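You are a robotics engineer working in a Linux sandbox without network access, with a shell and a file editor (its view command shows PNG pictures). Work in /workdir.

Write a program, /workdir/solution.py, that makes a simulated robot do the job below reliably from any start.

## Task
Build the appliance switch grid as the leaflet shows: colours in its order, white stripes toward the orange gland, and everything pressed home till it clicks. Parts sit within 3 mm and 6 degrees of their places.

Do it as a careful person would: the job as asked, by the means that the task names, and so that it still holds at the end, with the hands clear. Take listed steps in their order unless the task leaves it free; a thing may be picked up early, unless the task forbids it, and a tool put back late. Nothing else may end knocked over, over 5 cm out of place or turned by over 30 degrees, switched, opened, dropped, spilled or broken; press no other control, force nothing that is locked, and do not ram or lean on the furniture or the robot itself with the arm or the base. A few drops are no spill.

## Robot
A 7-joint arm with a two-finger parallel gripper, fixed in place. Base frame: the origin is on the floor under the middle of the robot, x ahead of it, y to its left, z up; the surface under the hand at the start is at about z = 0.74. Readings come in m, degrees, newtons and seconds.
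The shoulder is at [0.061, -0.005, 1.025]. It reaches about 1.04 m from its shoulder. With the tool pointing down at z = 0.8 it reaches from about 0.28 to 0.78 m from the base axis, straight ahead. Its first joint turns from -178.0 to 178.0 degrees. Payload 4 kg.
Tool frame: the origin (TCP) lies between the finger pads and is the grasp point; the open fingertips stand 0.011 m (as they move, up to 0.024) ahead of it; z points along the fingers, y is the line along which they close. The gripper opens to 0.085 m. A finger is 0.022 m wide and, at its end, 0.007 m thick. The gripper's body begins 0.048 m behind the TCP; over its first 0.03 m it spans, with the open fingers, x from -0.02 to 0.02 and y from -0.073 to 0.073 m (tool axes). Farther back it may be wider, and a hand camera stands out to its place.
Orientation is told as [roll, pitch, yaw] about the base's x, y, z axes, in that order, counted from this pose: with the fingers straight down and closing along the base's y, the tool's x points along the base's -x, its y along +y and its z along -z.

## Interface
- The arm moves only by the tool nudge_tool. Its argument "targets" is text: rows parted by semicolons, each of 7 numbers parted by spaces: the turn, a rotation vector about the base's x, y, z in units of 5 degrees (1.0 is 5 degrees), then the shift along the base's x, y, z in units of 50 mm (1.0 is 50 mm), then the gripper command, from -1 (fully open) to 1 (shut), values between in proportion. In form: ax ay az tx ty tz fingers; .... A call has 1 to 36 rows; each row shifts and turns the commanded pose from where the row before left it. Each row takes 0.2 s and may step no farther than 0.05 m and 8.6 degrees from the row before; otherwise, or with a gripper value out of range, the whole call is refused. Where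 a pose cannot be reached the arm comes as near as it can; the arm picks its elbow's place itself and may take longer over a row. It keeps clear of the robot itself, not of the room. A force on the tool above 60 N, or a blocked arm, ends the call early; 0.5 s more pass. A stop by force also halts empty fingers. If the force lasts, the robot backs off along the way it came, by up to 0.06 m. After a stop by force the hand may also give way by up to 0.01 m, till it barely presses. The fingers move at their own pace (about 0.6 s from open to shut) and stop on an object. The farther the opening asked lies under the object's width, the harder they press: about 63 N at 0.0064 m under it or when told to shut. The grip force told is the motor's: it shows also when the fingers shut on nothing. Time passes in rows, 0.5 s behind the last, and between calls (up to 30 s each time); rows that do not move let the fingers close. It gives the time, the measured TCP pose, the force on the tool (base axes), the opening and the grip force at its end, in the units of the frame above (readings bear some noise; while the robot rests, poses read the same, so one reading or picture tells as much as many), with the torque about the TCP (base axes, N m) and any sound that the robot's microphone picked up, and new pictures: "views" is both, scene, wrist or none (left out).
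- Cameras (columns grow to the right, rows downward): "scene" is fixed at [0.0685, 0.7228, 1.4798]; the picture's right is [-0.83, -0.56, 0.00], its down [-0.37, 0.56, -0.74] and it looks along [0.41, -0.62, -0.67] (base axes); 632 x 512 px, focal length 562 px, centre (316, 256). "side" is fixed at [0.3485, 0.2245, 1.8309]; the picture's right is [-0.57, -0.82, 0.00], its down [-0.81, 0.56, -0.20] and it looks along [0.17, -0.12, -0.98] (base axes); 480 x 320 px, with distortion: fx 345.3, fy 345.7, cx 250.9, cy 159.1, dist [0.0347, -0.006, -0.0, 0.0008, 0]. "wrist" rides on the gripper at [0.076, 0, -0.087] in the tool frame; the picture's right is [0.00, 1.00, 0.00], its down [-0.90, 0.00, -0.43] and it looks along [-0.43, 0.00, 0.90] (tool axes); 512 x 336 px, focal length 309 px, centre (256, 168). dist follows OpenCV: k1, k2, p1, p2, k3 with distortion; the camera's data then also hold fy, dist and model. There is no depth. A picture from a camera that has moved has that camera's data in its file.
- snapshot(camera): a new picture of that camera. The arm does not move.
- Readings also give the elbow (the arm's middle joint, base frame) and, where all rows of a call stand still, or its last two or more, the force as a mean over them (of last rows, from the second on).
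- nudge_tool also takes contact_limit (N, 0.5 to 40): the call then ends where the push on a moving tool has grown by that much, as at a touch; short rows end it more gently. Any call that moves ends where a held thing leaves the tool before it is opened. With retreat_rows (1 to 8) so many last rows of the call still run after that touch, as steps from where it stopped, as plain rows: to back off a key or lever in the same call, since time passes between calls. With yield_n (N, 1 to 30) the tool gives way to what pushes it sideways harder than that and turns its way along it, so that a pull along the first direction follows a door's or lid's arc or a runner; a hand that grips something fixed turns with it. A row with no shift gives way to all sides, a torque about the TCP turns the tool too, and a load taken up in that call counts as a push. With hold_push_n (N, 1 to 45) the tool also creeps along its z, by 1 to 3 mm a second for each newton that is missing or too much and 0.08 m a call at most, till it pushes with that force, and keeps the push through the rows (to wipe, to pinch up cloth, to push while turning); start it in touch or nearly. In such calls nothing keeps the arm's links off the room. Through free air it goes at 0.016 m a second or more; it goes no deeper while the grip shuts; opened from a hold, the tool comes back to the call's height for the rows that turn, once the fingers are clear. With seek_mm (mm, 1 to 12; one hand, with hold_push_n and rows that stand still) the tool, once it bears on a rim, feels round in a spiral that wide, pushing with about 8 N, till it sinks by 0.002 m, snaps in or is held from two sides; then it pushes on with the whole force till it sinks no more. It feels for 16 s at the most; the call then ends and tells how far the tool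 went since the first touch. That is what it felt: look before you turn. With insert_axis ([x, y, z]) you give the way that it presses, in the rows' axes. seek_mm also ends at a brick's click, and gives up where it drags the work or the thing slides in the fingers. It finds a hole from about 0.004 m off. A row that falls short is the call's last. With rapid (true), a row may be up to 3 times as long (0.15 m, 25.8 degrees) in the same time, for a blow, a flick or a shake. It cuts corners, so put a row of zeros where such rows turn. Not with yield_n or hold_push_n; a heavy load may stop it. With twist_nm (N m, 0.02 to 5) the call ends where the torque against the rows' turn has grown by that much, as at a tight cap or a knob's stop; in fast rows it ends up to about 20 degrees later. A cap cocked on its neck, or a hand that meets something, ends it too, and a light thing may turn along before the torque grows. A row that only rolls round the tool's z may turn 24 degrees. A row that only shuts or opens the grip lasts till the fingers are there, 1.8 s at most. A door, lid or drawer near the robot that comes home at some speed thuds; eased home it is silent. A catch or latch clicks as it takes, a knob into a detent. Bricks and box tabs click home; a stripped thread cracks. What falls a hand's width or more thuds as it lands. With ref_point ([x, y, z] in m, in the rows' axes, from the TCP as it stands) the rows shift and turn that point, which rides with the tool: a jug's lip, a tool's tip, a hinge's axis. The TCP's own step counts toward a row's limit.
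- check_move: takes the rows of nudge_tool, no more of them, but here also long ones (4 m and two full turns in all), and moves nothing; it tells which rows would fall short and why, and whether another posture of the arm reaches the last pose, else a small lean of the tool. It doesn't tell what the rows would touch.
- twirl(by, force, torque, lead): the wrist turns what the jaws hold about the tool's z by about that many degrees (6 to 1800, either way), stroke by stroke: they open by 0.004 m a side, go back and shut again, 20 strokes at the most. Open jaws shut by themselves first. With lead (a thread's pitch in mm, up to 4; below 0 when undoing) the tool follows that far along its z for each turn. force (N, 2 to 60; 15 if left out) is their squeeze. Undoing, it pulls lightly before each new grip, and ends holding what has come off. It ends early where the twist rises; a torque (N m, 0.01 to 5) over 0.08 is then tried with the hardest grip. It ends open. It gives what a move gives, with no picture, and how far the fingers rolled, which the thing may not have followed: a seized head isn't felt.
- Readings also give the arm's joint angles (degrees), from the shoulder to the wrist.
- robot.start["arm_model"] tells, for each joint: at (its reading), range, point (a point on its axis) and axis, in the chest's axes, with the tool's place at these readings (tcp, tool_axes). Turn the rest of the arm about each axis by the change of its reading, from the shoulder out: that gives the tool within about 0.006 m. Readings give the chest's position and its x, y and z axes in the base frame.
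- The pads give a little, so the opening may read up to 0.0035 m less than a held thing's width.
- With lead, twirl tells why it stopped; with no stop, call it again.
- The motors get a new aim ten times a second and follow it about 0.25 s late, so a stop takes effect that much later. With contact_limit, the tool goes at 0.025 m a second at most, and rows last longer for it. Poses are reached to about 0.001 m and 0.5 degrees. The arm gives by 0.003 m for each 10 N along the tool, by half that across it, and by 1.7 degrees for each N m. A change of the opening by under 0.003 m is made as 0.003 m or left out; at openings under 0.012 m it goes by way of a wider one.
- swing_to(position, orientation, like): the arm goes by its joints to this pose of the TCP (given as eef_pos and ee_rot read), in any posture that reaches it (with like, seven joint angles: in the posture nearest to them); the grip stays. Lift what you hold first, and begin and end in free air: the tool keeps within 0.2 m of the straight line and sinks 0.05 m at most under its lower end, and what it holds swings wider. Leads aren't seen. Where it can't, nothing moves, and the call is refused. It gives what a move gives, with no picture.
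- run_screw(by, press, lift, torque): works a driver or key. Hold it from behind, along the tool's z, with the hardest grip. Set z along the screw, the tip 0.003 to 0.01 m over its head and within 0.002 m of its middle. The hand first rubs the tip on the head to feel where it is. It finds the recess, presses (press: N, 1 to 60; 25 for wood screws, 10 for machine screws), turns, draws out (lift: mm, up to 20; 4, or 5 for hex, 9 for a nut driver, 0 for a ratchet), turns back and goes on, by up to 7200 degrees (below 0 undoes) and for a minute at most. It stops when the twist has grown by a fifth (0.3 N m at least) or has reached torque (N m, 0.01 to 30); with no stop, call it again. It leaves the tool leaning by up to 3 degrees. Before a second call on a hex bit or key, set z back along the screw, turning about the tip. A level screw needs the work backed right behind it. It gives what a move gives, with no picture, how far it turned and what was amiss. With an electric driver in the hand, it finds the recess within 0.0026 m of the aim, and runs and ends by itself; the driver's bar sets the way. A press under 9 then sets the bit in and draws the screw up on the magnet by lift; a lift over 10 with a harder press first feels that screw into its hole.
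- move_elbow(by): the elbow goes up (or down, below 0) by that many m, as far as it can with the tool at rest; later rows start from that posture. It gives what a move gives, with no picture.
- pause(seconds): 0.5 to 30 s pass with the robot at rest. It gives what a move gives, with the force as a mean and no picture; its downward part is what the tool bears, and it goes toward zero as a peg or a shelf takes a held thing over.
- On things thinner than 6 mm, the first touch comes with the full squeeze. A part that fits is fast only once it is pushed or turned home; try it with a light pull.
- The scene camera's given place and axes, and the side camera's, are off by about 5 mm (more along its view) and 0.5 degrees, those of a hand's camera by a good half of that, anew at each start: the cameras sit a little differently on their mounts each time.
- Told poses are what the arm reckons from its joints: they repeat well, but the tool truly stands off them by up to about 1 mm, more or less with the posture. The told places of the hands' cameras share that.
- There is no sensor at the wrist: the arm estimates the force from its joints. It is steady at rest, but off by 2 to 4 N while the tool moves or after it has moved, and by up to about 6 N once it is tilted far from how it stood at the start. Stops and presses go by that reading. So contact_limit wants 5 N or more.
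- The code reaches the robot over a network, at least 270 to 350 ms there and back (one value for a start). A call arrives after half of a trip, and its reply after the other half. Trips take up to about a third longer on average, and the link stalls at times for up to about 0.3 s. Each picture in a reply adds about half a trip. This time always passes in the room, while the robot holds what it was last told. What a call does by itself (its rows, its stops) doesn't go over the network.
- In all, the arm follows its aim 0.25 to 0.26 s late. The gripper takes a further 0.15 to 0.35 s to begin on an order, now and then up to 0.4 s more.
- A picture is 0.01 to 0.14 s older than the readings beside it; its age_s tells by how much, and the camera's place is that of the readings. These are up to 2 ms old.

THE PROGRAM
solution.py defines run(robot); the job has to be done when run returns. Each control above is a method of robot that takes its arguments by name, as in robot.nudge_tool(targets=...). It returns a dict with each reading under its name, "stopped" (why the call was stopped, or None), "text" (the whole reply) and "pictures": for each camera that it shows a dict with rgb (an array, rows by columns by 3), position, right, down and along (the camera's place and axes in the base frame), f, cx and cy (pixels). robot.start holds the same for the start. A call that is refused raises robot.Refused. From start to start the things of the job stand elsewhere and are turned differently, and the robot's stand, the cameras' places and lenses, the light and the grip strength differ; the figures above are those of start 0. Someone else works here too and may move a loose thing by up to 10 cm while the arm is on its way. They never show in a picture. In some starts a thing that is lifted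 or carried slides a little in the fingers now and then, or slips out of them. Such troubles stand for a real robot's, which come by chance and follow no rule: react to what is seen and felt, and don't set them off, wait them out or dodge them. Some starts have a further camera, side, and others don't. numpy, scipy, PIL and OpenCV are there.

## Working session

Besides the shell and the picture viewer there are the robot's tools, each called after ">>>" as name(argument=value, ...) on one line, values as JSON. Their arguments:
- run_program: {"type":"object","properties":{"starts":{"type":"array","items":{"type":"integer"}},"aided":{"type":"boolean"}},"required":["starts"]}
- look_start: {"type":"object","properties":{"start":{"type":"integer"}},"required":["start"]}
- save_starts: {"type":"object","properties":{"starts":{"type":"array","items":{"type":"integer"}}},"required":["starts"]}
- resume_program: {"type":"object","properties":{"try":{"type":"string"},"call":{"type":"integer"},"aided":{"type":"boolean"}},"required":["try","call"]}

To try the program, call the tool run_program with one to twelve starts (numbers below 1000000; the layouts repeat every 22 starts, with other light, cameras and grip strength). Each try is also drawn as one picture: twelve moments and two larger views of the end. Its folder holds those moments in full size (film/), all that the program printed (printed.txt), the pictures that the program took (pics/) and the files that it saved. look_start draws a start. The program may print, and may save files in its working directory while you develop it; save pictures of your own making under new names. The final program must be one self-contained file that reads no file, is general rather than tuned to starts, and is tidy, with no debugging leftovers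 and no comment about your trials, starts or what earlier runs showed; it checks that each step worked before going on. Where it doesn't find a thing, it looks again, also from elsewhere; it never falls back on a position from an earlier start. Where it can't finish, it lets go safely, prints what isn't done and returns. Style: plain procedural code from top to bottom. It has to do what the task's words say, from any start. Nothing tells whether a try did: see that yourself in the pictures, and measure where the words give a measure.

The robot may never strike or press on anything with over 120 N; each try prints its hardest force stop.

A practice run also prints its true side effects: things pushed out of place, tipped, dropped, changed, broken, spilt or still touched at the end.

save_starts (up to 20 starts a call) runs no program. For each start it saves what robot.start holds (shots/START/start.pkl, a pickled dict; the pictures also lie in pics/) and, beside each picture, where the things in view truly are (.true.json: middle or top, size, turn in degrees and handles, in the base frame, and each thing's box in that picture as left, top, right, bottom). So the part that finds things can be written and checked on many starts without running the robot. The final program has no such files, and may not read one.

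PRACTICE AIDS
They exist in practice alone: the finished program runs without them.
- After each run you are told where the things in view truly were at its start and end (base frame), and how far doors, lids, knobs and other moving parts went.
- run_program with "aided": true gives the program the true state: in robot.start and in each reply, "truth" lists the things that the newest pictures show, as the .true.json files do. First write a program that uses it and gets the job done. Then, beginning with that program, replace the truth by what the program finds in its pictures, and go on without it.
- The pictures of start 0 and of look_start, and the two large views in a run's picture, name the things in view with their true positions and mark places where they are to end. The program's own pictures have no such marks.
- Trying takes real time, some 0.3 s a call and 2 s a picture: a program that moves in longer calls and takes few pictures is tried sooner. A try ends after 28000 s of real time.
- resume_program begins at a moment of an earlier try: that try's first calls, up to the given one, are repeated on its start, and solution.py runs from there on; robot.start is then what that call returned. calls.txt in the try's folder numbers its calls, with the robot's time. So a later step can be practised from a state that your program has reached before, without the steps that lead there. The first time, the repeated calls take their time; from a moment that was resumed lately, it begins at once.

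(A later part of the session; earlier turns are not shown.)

```bash
cd /workdir; cat src/p4.py
```

```text
# ---------------------------------------------------------------- looking around

def camera_pose(target, distance, bearing, slant):
    """The hand's pose from which the camera looks at the target, slanting toward the bearing."""
    R = turn(Z, bearing + 180) @ turn(Y, slant + angle(S.mount[:3, 2], Z)) @ TOOL_DOWN
    return pose(R, target - R @ (S.mount[:3, 3] + distance * S.mount[:3, 2]))


def can_look_from(H, target, ignored=None):
    room, height = hand_room(H, FULL_OPENING, others())
    eye = apply(H, S.mount[:3, 3])
    return (spare_reach(H) > 4 and room > 0.02 and height > 0.045
            and not hidden_by(others(ignored), eye, target[None])[0])


def viewpoints(target, distance, ignored=None, slants=(-10, 10, -25, 25, 35)):
    outward = heading(target - S.shoulder)
    for farther, higher in ((0, 0), (0.06, 0), (0, 0.08)):
        for side in (0, 40, -40, 80, -80):
            for slant in slants:
                H = camera_pose(target + higher * Z, distance + farther, outward + side, slant)
                if can_look_from(H, target + higher * Z, ignored):
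                    yield H
                    break


def view_from(H):
    """Take a picture from this pose of the empty hand; None if it cannot get there."""
    if not travel(H):
        return None
    if opening() < FULL_OPENING - 0.003:
        set_opening(FULL_OPENING)
    raise_elbow()
    return take_view()


def view_of(target, distance, ignored=None, skip=0, **options):
    """A picture of the target, from the best place or, with skip, from another one."""
    places = list(itertools.islice(viewpoints(target, distance, ignored, **options), skip + 2))
    for H in places[skip:] + places[:skip]:
        view = view_from(H)
        if view is not None:
            return view
    raise Stuck("there is no place to look from")


def sweep(height, shift=0):
    """Pictures of the bench, in two arcs around the robot."""
    near = [(0.47, bearing, -5) for bearing in (-30, 5, 40)]
    far = [(0.76, bearing, 12) for bearing in (52, 34, 16, -2, -20, -38)]
    for radius, bearing, slant in near + far:
        target = S.shoulder * (1, 1, 0) + radius * turn(Z, bearing + shift) @ X + S.bench * Z
        H = camera_pose(target, height, bearing + shift, slant)
        view = view_from(H) if hand_room(H, FULL_OPENING, others())[0] > 0.02 else None
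        if view is not None:
            yield view


def fixture(kind, colour, T):
    S.things.append(SimpleNamespace(kind=kind, colour=colour, T=T, fixed=True, tumbled=False))
    return S.things[-1]


def locate(kind, colour, views):
    """Find a thing that stays where it is; look again from other places if the views lack it."""
    for shift in (9, -9, None):
        found = [thing for view in views for thing in spot(view, kind, colour, S.things)]
        if found:
            best = max(found, key=lambda thing: thing.merit + 0.3 * thing.shown)
            return fixture(kind, colour, fit(S.shapes[kind], best.T, views, S.things, reaches=(6, 4, 3))[0])
        if shift is not None:
            views = list(sweep(0.5, shift))
    raise Stuck(f"the {kind} is not to be seen")


def turn_to_gland(box, views):
    """Of the box's four likely headings, take the one that puts the gland on the orange."""
    gland = S.shapes["box"].solids[2]
    headings = [box.T @ pose(turn(Z, yaw)) for yaw in range(0, 360, 90)]
    orange = [sum((colours(view)["orange"] * silhouette(view, [gland], T)).sum() for view in views) for T in headings]
    if max(orange) < 30 or sorted(orange)[-2] > 0.5 * max(orange):
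        raise Stuck("the box's gland is not to be seen")
    box.T = headings[int(np.argmax(orange))]


def calibrate(box, views):
    """Fit the box, the bench's height and the camera's seat on the hand to views from several sides."""
    shape, so_far = S.shapes["box"], np.zeros(12 + 3 * len(views))
    spread = [5, 5, 0.7, 0, 0, 3] + [3, 3, 3, 0.4, 0.4, 0.4] + [0.3] * 3 * len(views)
    for reach in (10, 8, 6, 4, 3, 2, 1.5, 1.5):
        pivot, found = box.T[:3, 3], []
        for k, view in enumerate(views):
            points, along = outline(view, shape, box.T, others(box))
            offset, weight, slope = match_edges(view, points, along, reach)
            arm_error = np.zeros((len(points), 3 * len(views)))
            arm_error[:, 3 * k:3 * k + 3] = slope * MM
            camera = -motion_rows(slope, points - view.T[:3, 3], view.T[:3, :3])
            found.append((np.c_[motion_rows(slope, points - pivot), camera, arm_error], offset, weight))
        rows, offset, weight = (np.concatenate(column) for column in zip(*found))
        step = robust_step(rows, offset, weight, reach, spread, so_far)
        so_far[:12] += step[:12]
        box.T = moved(box.T, step[:3] * MM, step[3:6])
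        S.camera_fix = S.camera_fix @ pose(turn(step[9:12]), step[6:9] * MM)
        for view in views:
            place_view(view)
    S.bench = box.T[2, 3]
    return np.average(np.abs(offset - rows @ step) < 0.7, weights=weight)


def from_edge():
    """How far each cell of the bench's grid lies inside its edge."""
    _, labels, stats, _ = cv2.connectedComponentsWithStats(cv2.morphologyEx(S.bare.astype("u1"), cv2.MORPH_OPEN, None))
    top = np.argwhere(labels == 1 + stats[1:, cv2.CC_STAT_AREA].argmax())[:, ::-1]
    return cv2.distanceTransform(fill(S.bare.shape, [top]), cv2.DIST_L2, 3) * 0.02


def free_spots(radius, things, near):
    """Bare places of this radius on the bench at a handy distance; roomy ones near the given point come first."""
    awkward = np.abs(norm((BENCH_GRID - S.shoulder)[..., :2], axis=2) - 0.52)
    bare = (cv2.distanceTransform(S.bare.astype("u1"), cv2.DIST_L2, 3) * 0.02 > radius + 0.015) & (awkward < 0.13)
    cells = BENCH_GRID[bare] + S.bench * Z
    room = np.min([distance_to(S.shapes[t.kind], apply(inv(t.T), cells + 0.005 * Z)) for t in things], axis=0)
    merit = (np.minimum(room - radius, 0.06) - 0.15 * awkward[bare] + 0.25 * np.minimum(from_edge()[bare], 0.27)
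             - 0.08 * norm(cells - near, axis=1) - 0.02 * norm(cells - S.box.T[:3, 3], axis=1))
    spots = []
    for k in np.argsort(-merit):
        if room[k] > radius + 0.012 and all(norm(cells[k] - other) > 0.05 for other in spots):
            spots.append(cells[k])
    return spots[:20]


def calibrate_fingers():
    """Find where the fingers stand against the camera: sideways by sight, lengthwise by touching the bench."""
    set_opening(0.03)
    spots = free_spots(0.04, S.things, S.aim[:3, 3])
    if not spots:
        raise Stuck("there is no free place on the bench")
    H = pose(turn(Z, heading(spots[0] - S.shoulder) + 180) @ TOOL_DOWN, spots[0] + tip_ahead(0.03) * Z)
    if not travel(moved(H, 0.012 * Z)):
        raise Stuck("the bench is out of reach")
    view = take_view()
    view.fingers[:] = 0
    seen, _ = fit(make_shape(finger_pads(view.gap), 1), view.hand, [view], (), (0.15, 1, 0.15, 0, 0, 0), axes=H[:3, :3])
    heights = []
    for _ in range(3):
        follow([moved(H, -0.005 * Z)], 0.003, contact_limit=6)
        heights.append(hand()[2, 3] - tip_ahead(opening()) - S.bench)
        follow([moved(H, 0.008 * Z)])
    S.hand_offset = pose(p=(0, (inv(view.hand) @ seen)[1, 3], np.clip(np.mean(heights), -0.003, 0.003)))
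    S.aim = S.aim @ S.hand_offset


def study_box(box, far_views):
    target = apply(box.T, 0.035 * Z)
    outward, views = heading(target - S.shoulder), []
    for side, slant, distance in ((0, -5, 0.33), (0, 25, 0.24), (0, -35, 0.24), (70, -25, 0.22), (70, 15, 0.26),
                                  (130, -25, 0.26), (-70, -25, 0.22), (-70, 15, 0.26), (-130, -25, 0.26)):
        H = camera_pose(target, distance, outward + side, slant)
        view = view_from(H) if can_look_from(H, target, box) else None
        if view is not None:
            views.append(view)
    turn_to_gland(box, views + far_views)
    if len(views) < 4 or calibrate(box, views) < 0.5:
        raise Stuck("the box could not be measured")
    return views


def colour_order(view, leaflet):
    """The switches' colours in the leaflet's plan view, left to right with the gland on top."""
    grid = np.mgrid[0:0.21:MM, 0.005:0.1:MM, 0:1][..., 0].transpose(1, 2, 0)
    pixels, places = project(view, apply(leaflet.T, grid)), {}
    for colour in SWITCH_COLOURS:
        mask = (sample(colours(view)[colour], pixels) > 0.5).astype("u1")
        mask = cv2.morphologyEx(mask, cv2.MORPH_CLOSE, np.ones((2, 2)))
        count, _, stats, centres = cv2.connectedComponentsWithStats(cv2.erode(mask, np.ones((2, 2))))
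        places[colour] = [centres[k][::-1] for k in range(1, count) if stats[k, cv2.CC_STAT_AREA] > 3]
    warm = sample(np.maximum(colours(view)["orange"], colours(view)["red"]), pixels) > 0.5
    for row in itertools.product(*places.values()):
        row = np.array(row)
        gaps = np.diff(np.sort(row[:, 0]))
        if np.ptp(row[:, 1]) < 3 and 5 < gaps.min() and np.ptp(gaps) < 3:
            off = np.argwhere(warm) - row.mean(0)
            gland = off[(np.abs(off[:, 0]) < gaps.mean()) & (np.abs(off[:, 1]) > gaps.mean()), 1]
            if len(gland) > 5:
                return [SWITCH_COLOURS[k] for k in np.argsort(row[:, 0] * np.sign(np.median(gland)))]
    return None


def read_leaflet(leaflet):
    for skip in range(4):
        view = view_of(apply(leaflet.T, (0.1, 0.05, 0.002)), 0.26, skip=skip, slants=(25, 15, 35, 5))
        take_in(view)
        order = colour_order(view, leaflet)
        if order:
            return order
    raise Stuck("the leaflet's colour order could not be read")


def read_rack(rack):
    """Find the fuses that stand in the rack, and tell their colours by how red they are."""
    shape = S.shapes["fuse"]
    for skip in range(8):
        view = view_of(apply(rack.T, 0.015 * Z), 0.19, rack, skip, slants=(35, -35, 25, -25))
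        rack.T, _ = fit(S.shapes["rack"], rack.T, [view], others(rack))
        take_in(view)
        fuses, redness = [], []
        for x in SLOTS:
            T, support = fit(shape, rack.T @ pose(p=x * MM * X), [view], others(), (0.3, 0.3, 0, 0, 0, 0), (2, 1.5))
            toward = (view.T[:3, 3] - T[:3, 3]) * (1, 1, 0)
            body = T[:3, 3] + 0.003 * toward / norm(toward) + np.linspace(0.012, 0.017, 6)[:, None] * Z
            if support > 0.4 and in_picture(view, body).all() and not hidden_by(others(), view.T[:3, 3], body).any():
                fuses.append(T)
                redness.append(tints(sample(view.rgb, project(view, body)[None])[0].mean(0))[0] - S.wood[0])
        dbg("fuses", np.round(redness, 2))
        if len(fuses) == 4 and np.diff(np.sort(redness))[::2].min() > 0.12:
            for k, name in zip(np.argsort(redness), ("black", "brown", "brown", "red")):
                fixture("fuse", name, fuses[k]).slot = inv(rack.T) @ fuses[k]
            return
    raise Stuck("the fuses in the rack could not be told apart")


def survey():
    """Learn where everything is. Gives the switches' colours in the leaflet's order."""
    views = list(sweep(0.46))
    bench = [tints(view.rgb)[:200].reshape(-1, 3) for view in views]
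    S.wood = np.median(np.vstack(bench), axis=0)
    box = locate("box", "mixed", views)
    leaflet = locate("leaflet", "white", views)
    close_views = study_box(box, views)
    for view in views:
        place_view(view)
    leaflet.T, _ = fit(S.shapes["leaflet"], leaflet.T, views, others(leaflet))
    fixture("foot", "grey", leaflet.T @ pose(turn(X, -60)))
    S.box, S.assembly, S.rack = box, [box], locate("rack", "brown", views)
    plates = [plate for view in views for plate in spot(view, "plate", "white", S.things)]
    for plate in sorted(plates, key=lambda plate: -plate.merit)[:1]:
        if plate.T[2, 3] > S.bench + 0.01:
            fixture("stand", "brown", moved(plate.T, (S.bench - plate.T[2, 3]) * Z))
    for view in views + close_views:
        take_in(view)
    order = read_leaflet(leaflet)
    calibrate_fingers()
    read_rack(S.rack)
    return order


# ---------------------------------------------------------------- looking at a part, and for one

def loose(kind, colour):
    """The parts of this sort that are still to be fitted, in the order in which to take them."""
    found = [t for t in S.things if (t.kind, t.colour) == (kind, colour) and not hasattr(t, "site")]
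    return sorted(found, key=lambda t: (not t.tumbled, not hasattr(t, "held"), norm(middle(t) - S.shoulder)))


def clutter(view, kind, colour, margin, spared=None):
    """The pixels taken up by known things that can pass for such a part."""
    dark = ["black", "grey", "brown"]
    shows = dict(leaflet=[colour], foot=[colour], box=dark, frame=dark, rack=dark, stand=dark, plate=dark, cap=dark,
                 fuse=["white", *dark])
    if kind == "fuse":
        return covered(view, others(spared), margin) & ~rack_top(view)
    return covered(view, [t for t in others(spared) if colour in (t.colour, *shows.get(t.kind, ()))], margin)


def views_around(target, distance):
    """Pictures of the target from three sides."""
    poses = [H for slant in (-10, -30, 25) for H in itertools.islice(viewpoints(target, distance, slants=(slant,)), 5)]
    chosen = poses[:1]
    while 0 < len(chosen) < min(3, len(poses)):
        chosen.append(max(poses, key=lambda H: min(angle((H @ S.mount)[:3, 2], (C @ S.mount)[:3, 2]) for C in chosen)))
    return [view for view in map(view_from, chosen) if view is not None]


def cut_out(view, evidence, point, radius):
    """A small picture of the evidence around the point, with its own camera data."""
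    scale = 22 * norm(point - view.T[:3, 3]) / (view.f * radius)
    corner = 40 - scale * project(view, point)
    smooth = cv2.GaussianBlur(evidence, (0, 0), 0.5 / scale)
    return SimpleNamespace(T=view.T, f=view.f * scale, centre=view.centre * scale + corner,
                           rgb=cv2.warpAffine(smooth, np.c_[scale * np.eye(2), corner], (81, 81)))


def settle(thing, views):
    """A round part that seems nearly to stand or to lie flat does so exactly."""
    shape, lean = S.shapes[thing.kind], angle(thing.T[:3, 2], Z)
    off = 90 * round(lean / 90) - lean
    if abs(off) < 9:
        R = turn(turn(Z, heading(thing.T[:3, 2])) @ Y, off) @ thing.T[:3, :3]
        T = pose(R, middle(thing) - R @ shape.middle)
        points = apply(T, shape.points)
        rooms = [room for room in (points[:, 2].min() - S.bench, room_around(points, 0, S.things)) if abs(room) < 0.0035]
        thing.T, _ = fit(shape, moved(T, -sum(rooms[:1]) * Z), views, S.things, (2, 2, 0, 0, 0, 4))


def tumbled_pose(kind, colour, point, views):
    """The part near the point, in whatever pose best explains the views; None if there is none."""
    shape, rng = S.shapes[kind], np.random.default_rng(0)
    unknown = [clutter(view, kind, colour, 0.001) for view in views]
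    evidence = [((2 * likeness(view, kind, colour) - 1) * ~mask).astype("f4") for view, mask in zip(views, unknown)]
    grid = (point * (1, 1, 0) + S.bench * Z
            + np.mgrid[-0.04:0.041:0.003, -0.04:0.041:0.003, 0.003:0.1:0.003].reshape(3, -1).T)
    blurs = [0.4 * shape.radius * view.f / norm(point - view.T[:3, 3]) for view in views]
    votes = sum(np.sqrt(sample(cv2.GaussianBlur(e.clip(0), (0, 0), blur), project(view, grid)[None])[0])
                for view, e, blur in zip(views, evidence, blurs))
    point = grid[np.argmax(votes * (1 - 6 * norm((grid - point)[:, :2], axis=1)))]
    cuts = [cut_out(view, e, point, shape.radius) for view, e in zip(views, evidence)]

    def rated(R, centre):
        T = pose(R, centre - R @ shape.middle)
        return sum(cut.rgb[silhouette(cut, shape.solids, T) > 0].sum() for cut in cuts), R, centre

    guesses = sorted((rated(R, point) for R in Rotation.random(400, rng).as_matrix()), key=lambda guess: -guess[0])
    best = None
    for guess in guesses[:24]:
        for size in np.geomspace(1, 0.1, 120):
            spin, shift = rng.normal(size=(2, 3)) * size
            trial = rated(turn(spin, 12) @ guess[1], guess[2] + shift * 0.08 * shape.radius)
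            guess = trial if trial[0] > guess[0] else guess
        thing = SimpleNamespace(kind=kind, colour=colour, fixed=False, tumbled=True, view=views[-1], range=np.inf)
        T = pose(guess[1], guess[2] - guess[1] @ shape.middle)
        thing.T, thing.support = fit(shape, T, views, S.things, (3, 3, 3, 8, 8, 8), (6, 5, 4, 3, 2, 1.5))
        _, filled, framed = np.mean([agreement(view, thing, mask) for view, mask in zip(views, unknown)], axis=0)
        points = apply(thing.T, shape.points)
        room = min(room_around(points, 0, S.things), points[:, 2].min() - S.bench)
        thing.merit = filled + framed - 1 + thing.support - 0.5 * ramp(abs(room), 0.0015, 0.01)
        if best is None or thing.merit > best.merit:
            best = thing
    dbg("  tumbled", kind, middle(best), round(best.merit, 2), round(best.support, 2), best.T[2, :3])
    if kind in ROUND:
        settle(best, views)
    return best if best.merit > 1.1 else None


def study(kind, colour, point):
    """Look from several sides at a part that may lean or lie on something. Gives the part, or None."""
    views = views_around(point + 0.01 * Z, 0.17 + 1.2 * S.shapes[kind].radius)
    return tumbled_pose(kind, colour, point, views) if len(views) > 1 else None


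def strays(view, kind, colour):
    """Where the view shows patches of the part's colour and size that no known thing explains."""
    shape, inside = S.shapes[kind], BENCH_GRID[from_edge() > 0.03]
    left = (likeness(view, kind, colour) > 0.5) & ~clutter(view, kind, colour, 0.003)
    count, labels, _, centres = cv2.connectedComponentsWithStats(left.astype("u1"))
    areas = np.bincount(labels.ravel(), (left * view.pixel_area).ravel(), count)
    least_area = 0.35 * np.sort(np.ptp(shape.corners, axis=0))[1] * shape.radius
    points = [middle(t) for t in spot(view, kind, colour, S.things)] if kind == "fuse" else []
    for k in np.argsort(-areas)[:5]:
        if least_area < areas[k] < 6 * shape.radius ** 2:
            high, low = (on_level(view, centres[k], S.bench + height) for height in (0.065, 0.015))
            points.append(high if over_box(pose(p=high), -0.015) else low)
    return [point for point in points if norm((inside - point)[:, :2], axis=1).min() < 0.02]


def views_over(points):
    """Pictures from over these points, and then of the whole bench."""
    done = []
    for point in points:
        target = point * (1, 1, 0) + (S.bench + 0.09) * Z
        if all(norm(target - other) > 0.08 for other in done):
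            done.append(target)
            for H in itertools.islice(viewpoints(target, 0.22), 1):
                view = view_from(H)
                if view is not None:
                    yield view
    for height, shift in ((0.36, 0), (0.36, 9), (0.46, -9)):
        yield from sweep(height, shift)


def search(kind, colour, points):
    """Look for a missing part, first at these points. Tells whether it was found."""
    known, studied = len(loose(kind, colour)), []
    for view in views_over(points):
        take_in(view)
        if len(loose(kind, colour)) > known:
            return True
        for point in strays(view, kind, colour)[:2 if len(studied) < 10 else 0]:
            if all(norm(point - other) > 0.02 for other in studied):
                studied.append(point)
                thing = study(kind, colour, point)
                if thing is not None:
                    S.things.append(thing)
                    return True
    return False


def stands_in_rack(fuse, view):
    S.rack.T, _ = fit(S.shapes["rack"], S.rack.T, [view], others(S.rack), (2, 2, 0, 0, 0, 1))
    fuse.T, support = fit(S.shapes["fuse"], S.rack.T @ fuse.slot, [view], others(fuse), (0.3, 0.3, 0, 0, 0, 0), (2, 1.5))
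    fuse.view = view
    dbg("in rack", round(support, 2))
    return support > 0.5


def hollowness(view, centre, facing):
    """How much the middle of a cap's end differs in lightness from its rim, as a logarithm."""
    R = Rotation.align_vectors([facing], [Z])[0].as_matrix()
    inner, rim = (tints(sample(view.rgb, project(view, centre + lathe(*rings) @ R.T * MM)[None])[0].mean(0))[2]
                  for rings in (((0.8, 0), (1.6, 0), (2.2, 0)), ((5.5, 0), (6.3, 0))))
    return abs(inner - rim)


def find_open_end(cap):
    """Look at one end of the cap, and turn its pose end for end if the opening is at the other one."""
    places = []
    for end, side, slant in itertools.product((1, -1), range(-180, 180, 20), (-50, -35, -10, 15, 35, 50)):
        centre = middle(cap) + end * 0.0077 * cap.T[:3, 2]
        H = camera_pose(centre, 0.17, heading(centre - S.shoulder) + side, slant)
        places.append((angle(end * cap.T[:3, 2], -(H @ S.mount)[:3, 2]) + abs(side) / 20, end, centre, H))
    for aslant, end, centre, H in sorted(places, key=lambda place: place[0]):
        view = view_from(H) if aslant < 70 and can_look_from(H, centre, cap) else None
        if view is not None:
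            T, _ = fit(S.shapes["cap"], cap.T, [view], others(cap), (2, 2, 0, 0, 0, 4))
            hollow = hollowness(view, centre + (T - cap.T)[:3, 3], end * T[:3, 2])
            dbg("  hollow", end, round(aslant), round(float(hollow), 2))
            if (hollow > 0.2) == (end > 0):
                cap.T = cap.T @ pose(turn(X, 180), 2 * S.shapes["cap"].middle)
            return


def look_at(thing):
    """Check from close by how the loose thing lies. Tells whether it is still there."""
    if thing.tumbled:
        return True
    if thing.fixed:
        return any(stands_in_rack(thing, view_of(middle(thing), 0.19, S.rack, skip, slants=(-25, 25, -35, 35)))
                   for skip in (0, 1))
    for skip in (0, 1) if thing.kind != "fuse" else ():
        view = view_of(middle(thing), 0.17 + 1.2 * S.shapes[thing.kind].radius, thing, skip)
        take_in(view, wanted=thing)
        if not is_known(thing) or thing.view is view and thing.merit > 1.4:
            return is_known(thing)
    forget(thing)
    closer = study(thing.kind, thing.colour, middle(thing))
    if closer is not None and (thing.kind == "fuse" or closer.merit > thing.merit):
        vars(thing).update(vars(closer))
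    S.things = [t for t in S.things if norm(middle(t) - middle(thing)) > 0.015 or t.kind != thing.kind] + [thing]
    return closer is not None or thing.kind != "fuse"
```

```bash
cd /workdir; cat src/p5.py src/dev.py
```

```text
# ---------------------------------------------------------------- choosing a grip and a place to go with it

# a grip on the neck of a lying module with which it can then be stood up
STAND_UP = dict.fromkeys(("switch", "holder"), pose(turn(Y, 65) @ TOOL_DOWN, (0.0135, 0, 0.0225)))


def make_hold(kind, axis, centre, width, play, lowest=-50, final=False):
    """A pair of faces to grip. In the plane between the fingers: where the pads bear, and what is in their way."""
    shape, centre, width = S.shapes[kind], np.multiply(centre, MM), width * MM
    plane = np.array([v for v in (Z, X, Y) if v @ axis == 0])
    grid = centre + np.mgrid[-40:40.1:0.5, -40:40.1:0.5].reshape(2, -1).T * MM @ plane

    def solid(distance):
        return [distance_to(shape, grid + side * distance * axis) < 0.1 * MM for side in (-1, 1)]

    in_way = grid[:, 2] < lowest * MM
    for distance in np.arange(width / 2 + 0.6 * MM, width / 2 + (play / 2 + 7) * MM, 2 * MM):
        in_way |= np.any(solid(distance), axis=0)
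    return SimpleNamespace(axis=axis, centre=centre, plane=plane, width=width, gap=width + play * MM, final=final,
                           grid=grid, in_way=in_way, face=grid[np.all(solid(width / 2 - 0.4 * MM), axis=0) & ~in_way])


def make_holds():
    """Frames and the plate are gripped through two windows, modules by the neck. Final holds suit the fitting."""
    holds = dict(frame=[make_hold("frame", X, (0, 0, 5), 61.2, 11, 1, True), make_hold("frame", Y, (0, 0, 5), 54, 12, 1)],
                 plate=[make_hold("plate", X, (0, y, 14.5), 61.2, 10, lowest, lowest > 10)
                        for y in (-30, 30) for lowest in (11.5, 4)],
                 fuse=[make_hold("fuse", Y, (0, 0, 20), 6.4, 10, 15.5, True), make_hold("fuse", Y, (0, 0, 16), 6.4, 10, 2)],
                 cap=[make_hold("cap", Y, (0, 0, 9), 16.6, 12, 2.5, True), make_hold("cap", Y, (0, 0, 7), 16.6, 12)])
    for kind in ("switch", "holder"):
        holds[kind] = [make_hold(kind, Y, (0, 0, 8), 26, 12, final=True), make_hold(kind, Y, (0, 0, -11), 42, 12),
                       make_hold(kind, X, (0, 0, -8), 21.5, 12)]
    holds["holder"].append(make_hold("holder", Z, (0, 0, -5.25), 37.5, 12))
    holds["switch"] += [make_hold("switch", Z, (0, y, -10.5), 27, 12) for y in (-18, 18)]  # beside the rocker
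    return holds


def place_pads(hold, R, obstacles):
    """Poses of the hand, in the part's frame and turned by R, that lay the pads on the faces; each with that area.

    The first lays them on best. The second stays farther back, for when something is in the way.
    """
    shifts = np.arange(-9, 9.1)[:, None] * MM

    def depth_to_touch(points, margin):
        x, _, z = ((points - hold.centre) @ R).T
        return z - margin + np.interp((np.abs(x - shifts) - margin) / MM, (8, 10.1, 11, 11.1), (0, 0.9, 3, 1000)) * MM

    face = depth_to_touch(hold.face[::3], 0)
    depth = np.minimum(depth_to_touch(obstacles, MM).min(1), 0.012)
    area = 0.75 * (face < depth[:, None]).sum(1)
    k = np.argmax(area * (1 - np.abs(shifts[:, 0]) / 0.04))
    return [(pose(R, hold.centre + R @ (shifts[k, 0], 0, deep - tip_ahead(hold.width))), 0.75 * (face[k] < deep).sum())
            for deep in (depth[k], depth[k] - 0.004)]


def backed(H, distance):
    return moved(H, -distance * H[:3, 2])


def tilt(H):
    return angle(H[:3, 2], -Z)


def strain(H, gap, things):
    """How awkward it is to come to H along the fingers and to rise from it; infinite if it cannot be done."""
    spare = spare_reach(H, backed(H, APPROACH), moved(H, 0.05 * Z))
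    if spare < 2:
        return np.inf
    room, height = np.min([hand_room(backed(H, back), gap, things) for back in (0, 0.015, 0.03, APPROACH)], axis=0)
    if room < 1.5 * MM or height < 0.8 * MM:
        return np.inf
    return (tilt(H) / 45) ** 2 + 2 * ramp(spare, 20, 2) + 2 * ramp(room, 0.008, 0.001)


def obstacles_for(hold, T, support):
    """Points between the fingers' planes that the pads must not pass: of the part at T, the bench and its support."""
    lowest = apply(T, hold.grid)[:, 2] - abs(T[2, :3] @ hold.axis) * (hold.gap / 2 + 0.007)
    in_way = (hold.in_way | (lowest < S.bench + MM)).reshape(161, 161).astype("u1")
    coarse = hold.grid.reshape(161, 161, 3)[::2, ::2].reshape(-1, 3)
    for thing, side, distance in itertools.product(support, (-1, 1), (hold.width / 2, hold.gap / 2 + 0.007)):
        room = distance_to(S.shapes[thing.kind], apply(inv(thing.T) @ T, coarse + side * distance * hold.axis))
        in_way |= cv2.resize(room.reshape(81, 81), (161, 161)) < 0.8 * MM
    return hold.grid[(in_way > cv2.erode(in_way, None)).ravel()]


def suits_fitting(kind, hold, G):
    return hold.final and tilt(G) < (31 if kind == "fuse" else 4)


def twins_at_rest(kind, rest):
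    """The turns that let a part on its side lie on another side of the same shape."""
    return [T for T in twins(kind) if T[2, 2] > 0] if rest[2, 2] < 0.9 else [np.eye(4)]


def leans_for(kind, hold, rest):
    """The hand's turns on the hold with which the part can then rest so, or with no rest, be fitted.

    Each comes with the hand's tilt at that time, and with what is then in the way of the pads.
    """
    rests = [rest @ twin for twin in twins_at_rest(kind, rest)] if rest is not None else []
    obstacles, leans = functools.cache(lambda k: obstacles_for(hold, rests[k], [])), []
    for lean in range(0, 360, 5):
        z = turn(hold.axis, lean) @ -hold.plane[0]
        R = np.c_[np.cross(hold.axis, z), hold.axis, z]
        tilts = [tilt(T @ pose(R)) for T in rests]
        if not rests and suits_fitting(kind, hold, pose(R)):
            leans.append((R, 0, np.zeros((0, 3))))
        elif rests and min(tilts) < 72 and not (kind == "plate" and hold.final):
            leans.append((R, min(tilts), obstacles(np.argmin(tilts))))
    return leans


def grips_on(thing, rest):
    """The ways to grip the thing where it lies so that it can then rest so, or be fitted; the best first."""
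    kind, things = thing.kind, others(thing)
    points = apply(thing.T, S.shapes[kind].points)
    support = [t for t in things if thing.tumbled and room_around(points, 0, [t]) < 0.004]
    level = pose(turn(Z, heading(thing.T[2, :2])))
    grips = []
    for hold in S.holds[kind]:
        leans = leans_for(kind, hold, rest)
        for twin in [level @ twin for twin in twins(kind)] if kind in ROUND else [np.eye(4)]:
            T = thing.T @ twin
            usable = [lean for lean in leans if tilt(T @ pose(lean[0])) < 61]
            if not usable or abs(T[2, :3] @ hold.axis) > (0.8 if thing.tumbled and kind not in ROUND else 0.2):
                continue
            obstacles = obstacles_for(hold, T, support)
            for R, later, later_obstacles in usable:
                pads = place_pads(hold, R, np.vstack([obstacles, later_obstacles]))
                for (shallow, (G, area)), flip in itertools.product(enumerate(pads), (0, 180)):
                    G, share = G @ pose(turn(Z, flip)), area / min(len(hold.face) / 4, 200)
                    H = T @ G
                    if share > 0.12 and spare_reach(H) > 2:
                        cost = ((tilt(H) / 45) ** 2 + 3 * ramp(share, 0.7, 0.1) + abs(joints_for(H)[0][6]) / 500
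                                + shallow + (not hold.final))
                        grips.append(SimpleNamespace(hold=hold, twin=twin, G=G, H=H, cost=cost, later=(later / 45) ** 2))
    best = {}  # of grips that sit alike on the part, only the handiest
    for grip in sorted(grips, key=lambda grip: grip.cost):
        key = id(grip.hold), *(grip.G[:3] / MM).round().ravel()
        rival = best[key].cost if key in best else np.inf
        if grip.cost < rival - 0.05:
            grip.cost += strain(grip.H, grip.hold.gap, things)
            if grip.cost < rival:
                best[key] = grip
    return sorted(best.values(), key=lambda grip: grip.cost + grip.later)


def seat_for(place, thing, hold, G):
    """The pose in its place that the thing can be brought to with this grip, or None."""
    if not suits_fitting(thing.kind, hold, G):
        return None
    if thing.kind == "plate":
        seat = twin_nearest("plate", place.T, thing.T)
        return seat if (seat[:3, :3] @ hold.centre) @ S.box.T[:3, 0] > 0 and spare_reach(seat @ G) > 8 else None
    best = np.inf, None
    for twin in twins(thing.kind):
        H = place.T @ twin @ G
        across = abs(H[:3, 1] @ S.box.T[:3, 0])
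        if thing.kind not in ROUND or across > 0.99 or tilt(G) > 4:
            cost = strain(H, hold.width + 0.004, others(thing, S.box, place.site)) if thing.kind in ROUND else 0
            cost += abs(joints_for(H)[0][6]) / 500 - across / 2
            if cost < best[0]:
                best = cost, place.T @ twin
    return best[1]


def rest_for(thing, rest, hold, G, spots):
    """A pose on the bench, resting in the given way, that the thing can be brought to with this grip; or None."""
    best, things = (7, None), others(thing)
    if max(hand_room(rest @ twin @ G, hold.gap, [])[1] for twin in twins_at_rest(thing.kind, rest)) < 0.8 * MM:
        return best
    to_stand_up = thing.kind in STAND_UP and rest[2, 2] < 0.9
    for rank, cell in enumerate(spots):
        yaws = heading(cell - S.shoulder) + np.arange(0, 360, 20)
        for yaw in [heading(thing.T[:3, 0])] if thing.kind == "plate" else yaws:
            base = pose(turn(Z, yaw), cell * (1, 1, 0)) @ rest
            later = None
            for twin in twins_at_rest(thing.kind, rest):
                H = base @ twin @ G
                cost = 0.1 * rank + abs(joints_for(H)[0][6]) / 200
                if abs(H[2, 1]) < 0.2 and tilt(H) < 72 and cost + (tilt(H) / 45) ** 2 < best[0]:
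                    if later is None:
                        later = strain(base @ STAND_UP[thing.kind], 0.038, things) if to_stand_up else 0
                    cost += later if cost + later > best[0] else later + strain(H, hold.gap, things)
                    if cost < best[0]:
                        best = cost, base @ twin
    return best


def ways_to_rest(kind):
    """How a part may be put down on the way: upright, or else on its side."""
    upright, side = np.eye(3), turn(X, 90) if kind in ROUND else turn(Y, -85)
    return [resting(kind, R) for R in ([upright] if kind in ("frame", "plate") else [upright, side])]


def rest_for_load():
    """A free place on the bench for the held part, as it sits in the fingers; or None."""
    load = S.load
    spots = free_spots(S.shapes[load.kind].radius, others(), S.aim[:3, 3])
    for rest in ways_to_rest(load.kind):
        goal = rest_for(load, rest, load.hold, inv(load.held), spots)[1]
        if goal is not None:
            return goal
    return None


def plan_move(thing, place):
    """A grip on the thing and its goal: its place if that grip allows it, else a handier pose on the bench."""
    for grip in grips_on(thing, None) if place is not None else ():
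        if seat_for(place, thing, grip.hold, grip.G) is not None:
            return grip, None
    spots = free_spots(S.shapes[thing.kind].radius, others(thing), middle(thing))
    for rest in ways_to_rest(thing.kind):
        best = np.inf, None, None
        for grip in grips_on(thing, rest)[:24]:
            if grip.cost + grip.later + 0.5 < best[0]:
                cost, T = rest_for(thing, rest, grip.hold, grip.G, spots)
                if T is not None and grip.cost + cost < best[0]:
                    best = grip.cost + cost, grip, T
        if best[1] is not None:
            return best[1:]
    return None, None


# ======== development wrapper (not part of the final file)
import pickle as _pickle, time as _time, builtins as _b
_out = open('out.txt', 'w')
LOG = []
def dbg(*a): _b.print(f'[{len(LOG)-1+_base}]', *a, file=_out, flush=True)
print = dbg
np.set_printoptions(precision=2, suppress=True, linewidth=220)
_known = ('stops so far','clock','eef_pos','ee_rot','wrist_force','mean force','ft_torque','finger_gap','finger_force','joint angles','elbow','chest position','chest axes',"joints allow a turn about the tool's z of")
class _Spy:
    def __init__(self, robot):
        self.robot, self.start, self.Refused = robot, robot.start, robot.Refused
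        LOG.append(dict(robot.start, tag='start')); self.calls = open('moves.txt', 'w'); self.spent = 0
    def __getattr__(self, name):
        def call(**kw):
            import sys
            f = sys._getframe(1); tag = []
            while f and f.f_code.co_name not in ('run', '_run', 'install'): tag.append(f.f_code.co_name); f = f.f_back
            if name == 'nudge_tool' and INJECT and S.load is not None and _count[0] >= INJECT[0][0] and INJECT[0][1] in '<'.join(tag):
                if INJECT[0][2] >= 1: INJECT[0] = (*INJECT[0][:2], INJECT[0][2] - 1)
                else:
                    spec = INJECT.pop(0); rows = kw['targets'].split(';'); rows = rows[:int(len(rows) * spec[2])]
                    if rows: self.robot.nudge_tool(targets=';'.join(rows))
                    self.robot.nudge_tool(targets=';'.join([f'{spec[3] if len(spec) > 3 else "0 0 0 0 0 0"} {finger_command(opening() + 0.005):.3f}'] * 4)); kw = dict(targets='0 0 0 0 0 0 1')
                    LOG.extend([dict({k: v for k, v in LOG[-1].items() if k != 'pictures'}, tag='inject')] * (1 + bool(rows)))
            t = _time.time(); r = getattr(self.robot, name)(**kw); self.spent += _time.time() - t
            full = dict({k: v for k, v in LOG[-1].items() if k not in ('pictures', 'state')}, **r); full['tag'] = '<'.join(x for x in tag if x not in ('nudge', 'follow', '<genexpr>'))
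            LOG.append(full)
            extra = [l[:70] for l in r.get('text', '').split('\n') if l.split(':')[0] not in _known]
            opts = {k: (np.round(v, 2).tolist() if isinstance(v, list) else v) for k, v in kw.items() if k not in ('targets', 'camera', 'position', 'orientation', 'like')}
            _b.print(len(LOG) - 1 + _base, full['tag'][:50], opts or '', full['clock'], full['eef_pos'], full['ee_rot'], 'F', full.get('mean force') if 'mean force' in r else full['wrist_force'], 'g', full['finger_gap'], full['finger_force'], 'q', [int(a) for a in full['joint angles']], extra or '', file=self.calls, flush=True)
            return r
        return call
def _dump():
    import copy
    keep = {k: v for k, v in vars(S).items() if k not in ('robot', 'reply', 'shapes', 'holds', 'hand_cache')}
    views = [(t, vars(t).pop('view')) for t in S.things if hasattr(t, 'view')]
    holds = [(t, vars(t).pop('hold')) for t in S.things if hasattr(t, 'hold')]
    _pickle.dump(keep, open(f'state_{len(LOG) - 1 + _base:04d}.pkl', 'wb'))
    for t, v in views: t.view = v
    for t, v in holds: t.hold = v
_install, _survey, _list, _set_up, _base = install, survey, list_places, set_up, 0
_count = [0]
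def install(place):
    _count[0] += 1; _dump(); dbg('=====', 21 - len(S.places), place.kind, place.colour, 'clock', S.reply['clock']); _install(place)
def survey():
    order = _survey()
    dbg(order, 'fix', S.camera_fix[:3,3]*1000, turn_between(np.eye(4), S.camera_fix), 'hand', S.hand_offset[:3,3]*1000, 'mount', S.mount[:3,3]*1000, 'bias', S.bias*1000, 'box', S.box.T[:3, 3], round(heading(S.box.T[:3, 0]), 2))
    dbg(' '.join(f"{t.kind[:2]}-{t.colour[:2]}({middle(t)[0]:.3f},{middle(t)[1]:.3f},{angle(t.T[:3,2],Z):.0f},{getattr(t,'merit',0):.1f})" for t in S.things))
    return order
if RESUME:
    _state = _pickle.loads(__import__('base64').b64decode(RESUME[1])); _base = RESUME[0]
    def set_up(robot):
        robot.start.update({k: v for k, v in _pickle.loads(__import__('base64').b64decode(RESUME[2])).items() if k not in robot.start or k == 'pictures'})
        _set_up(robot); vars(S).update(_state); [vars(t).setdefault('tumbled', False) for t in S.things + S.places]
    survey = lambda: None
    list_places = lambda order: _state['places'][:STOP]
_run = run
def run(robot):
    t = _time.time(); spy = _Spy(robot)
    try: _run(spy)
    except Exception:
        import traceback; dbg(traceback.format_exc()); raise
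    finally:
        dbg('real time', round(_time.time() - t), 'in calls', round(spy.spent), 'pictures', sum(bool(r.get('pictures')) for r in LOG))
        _pickle.dump(LOG, open('log.pkl', 'wb'))
```

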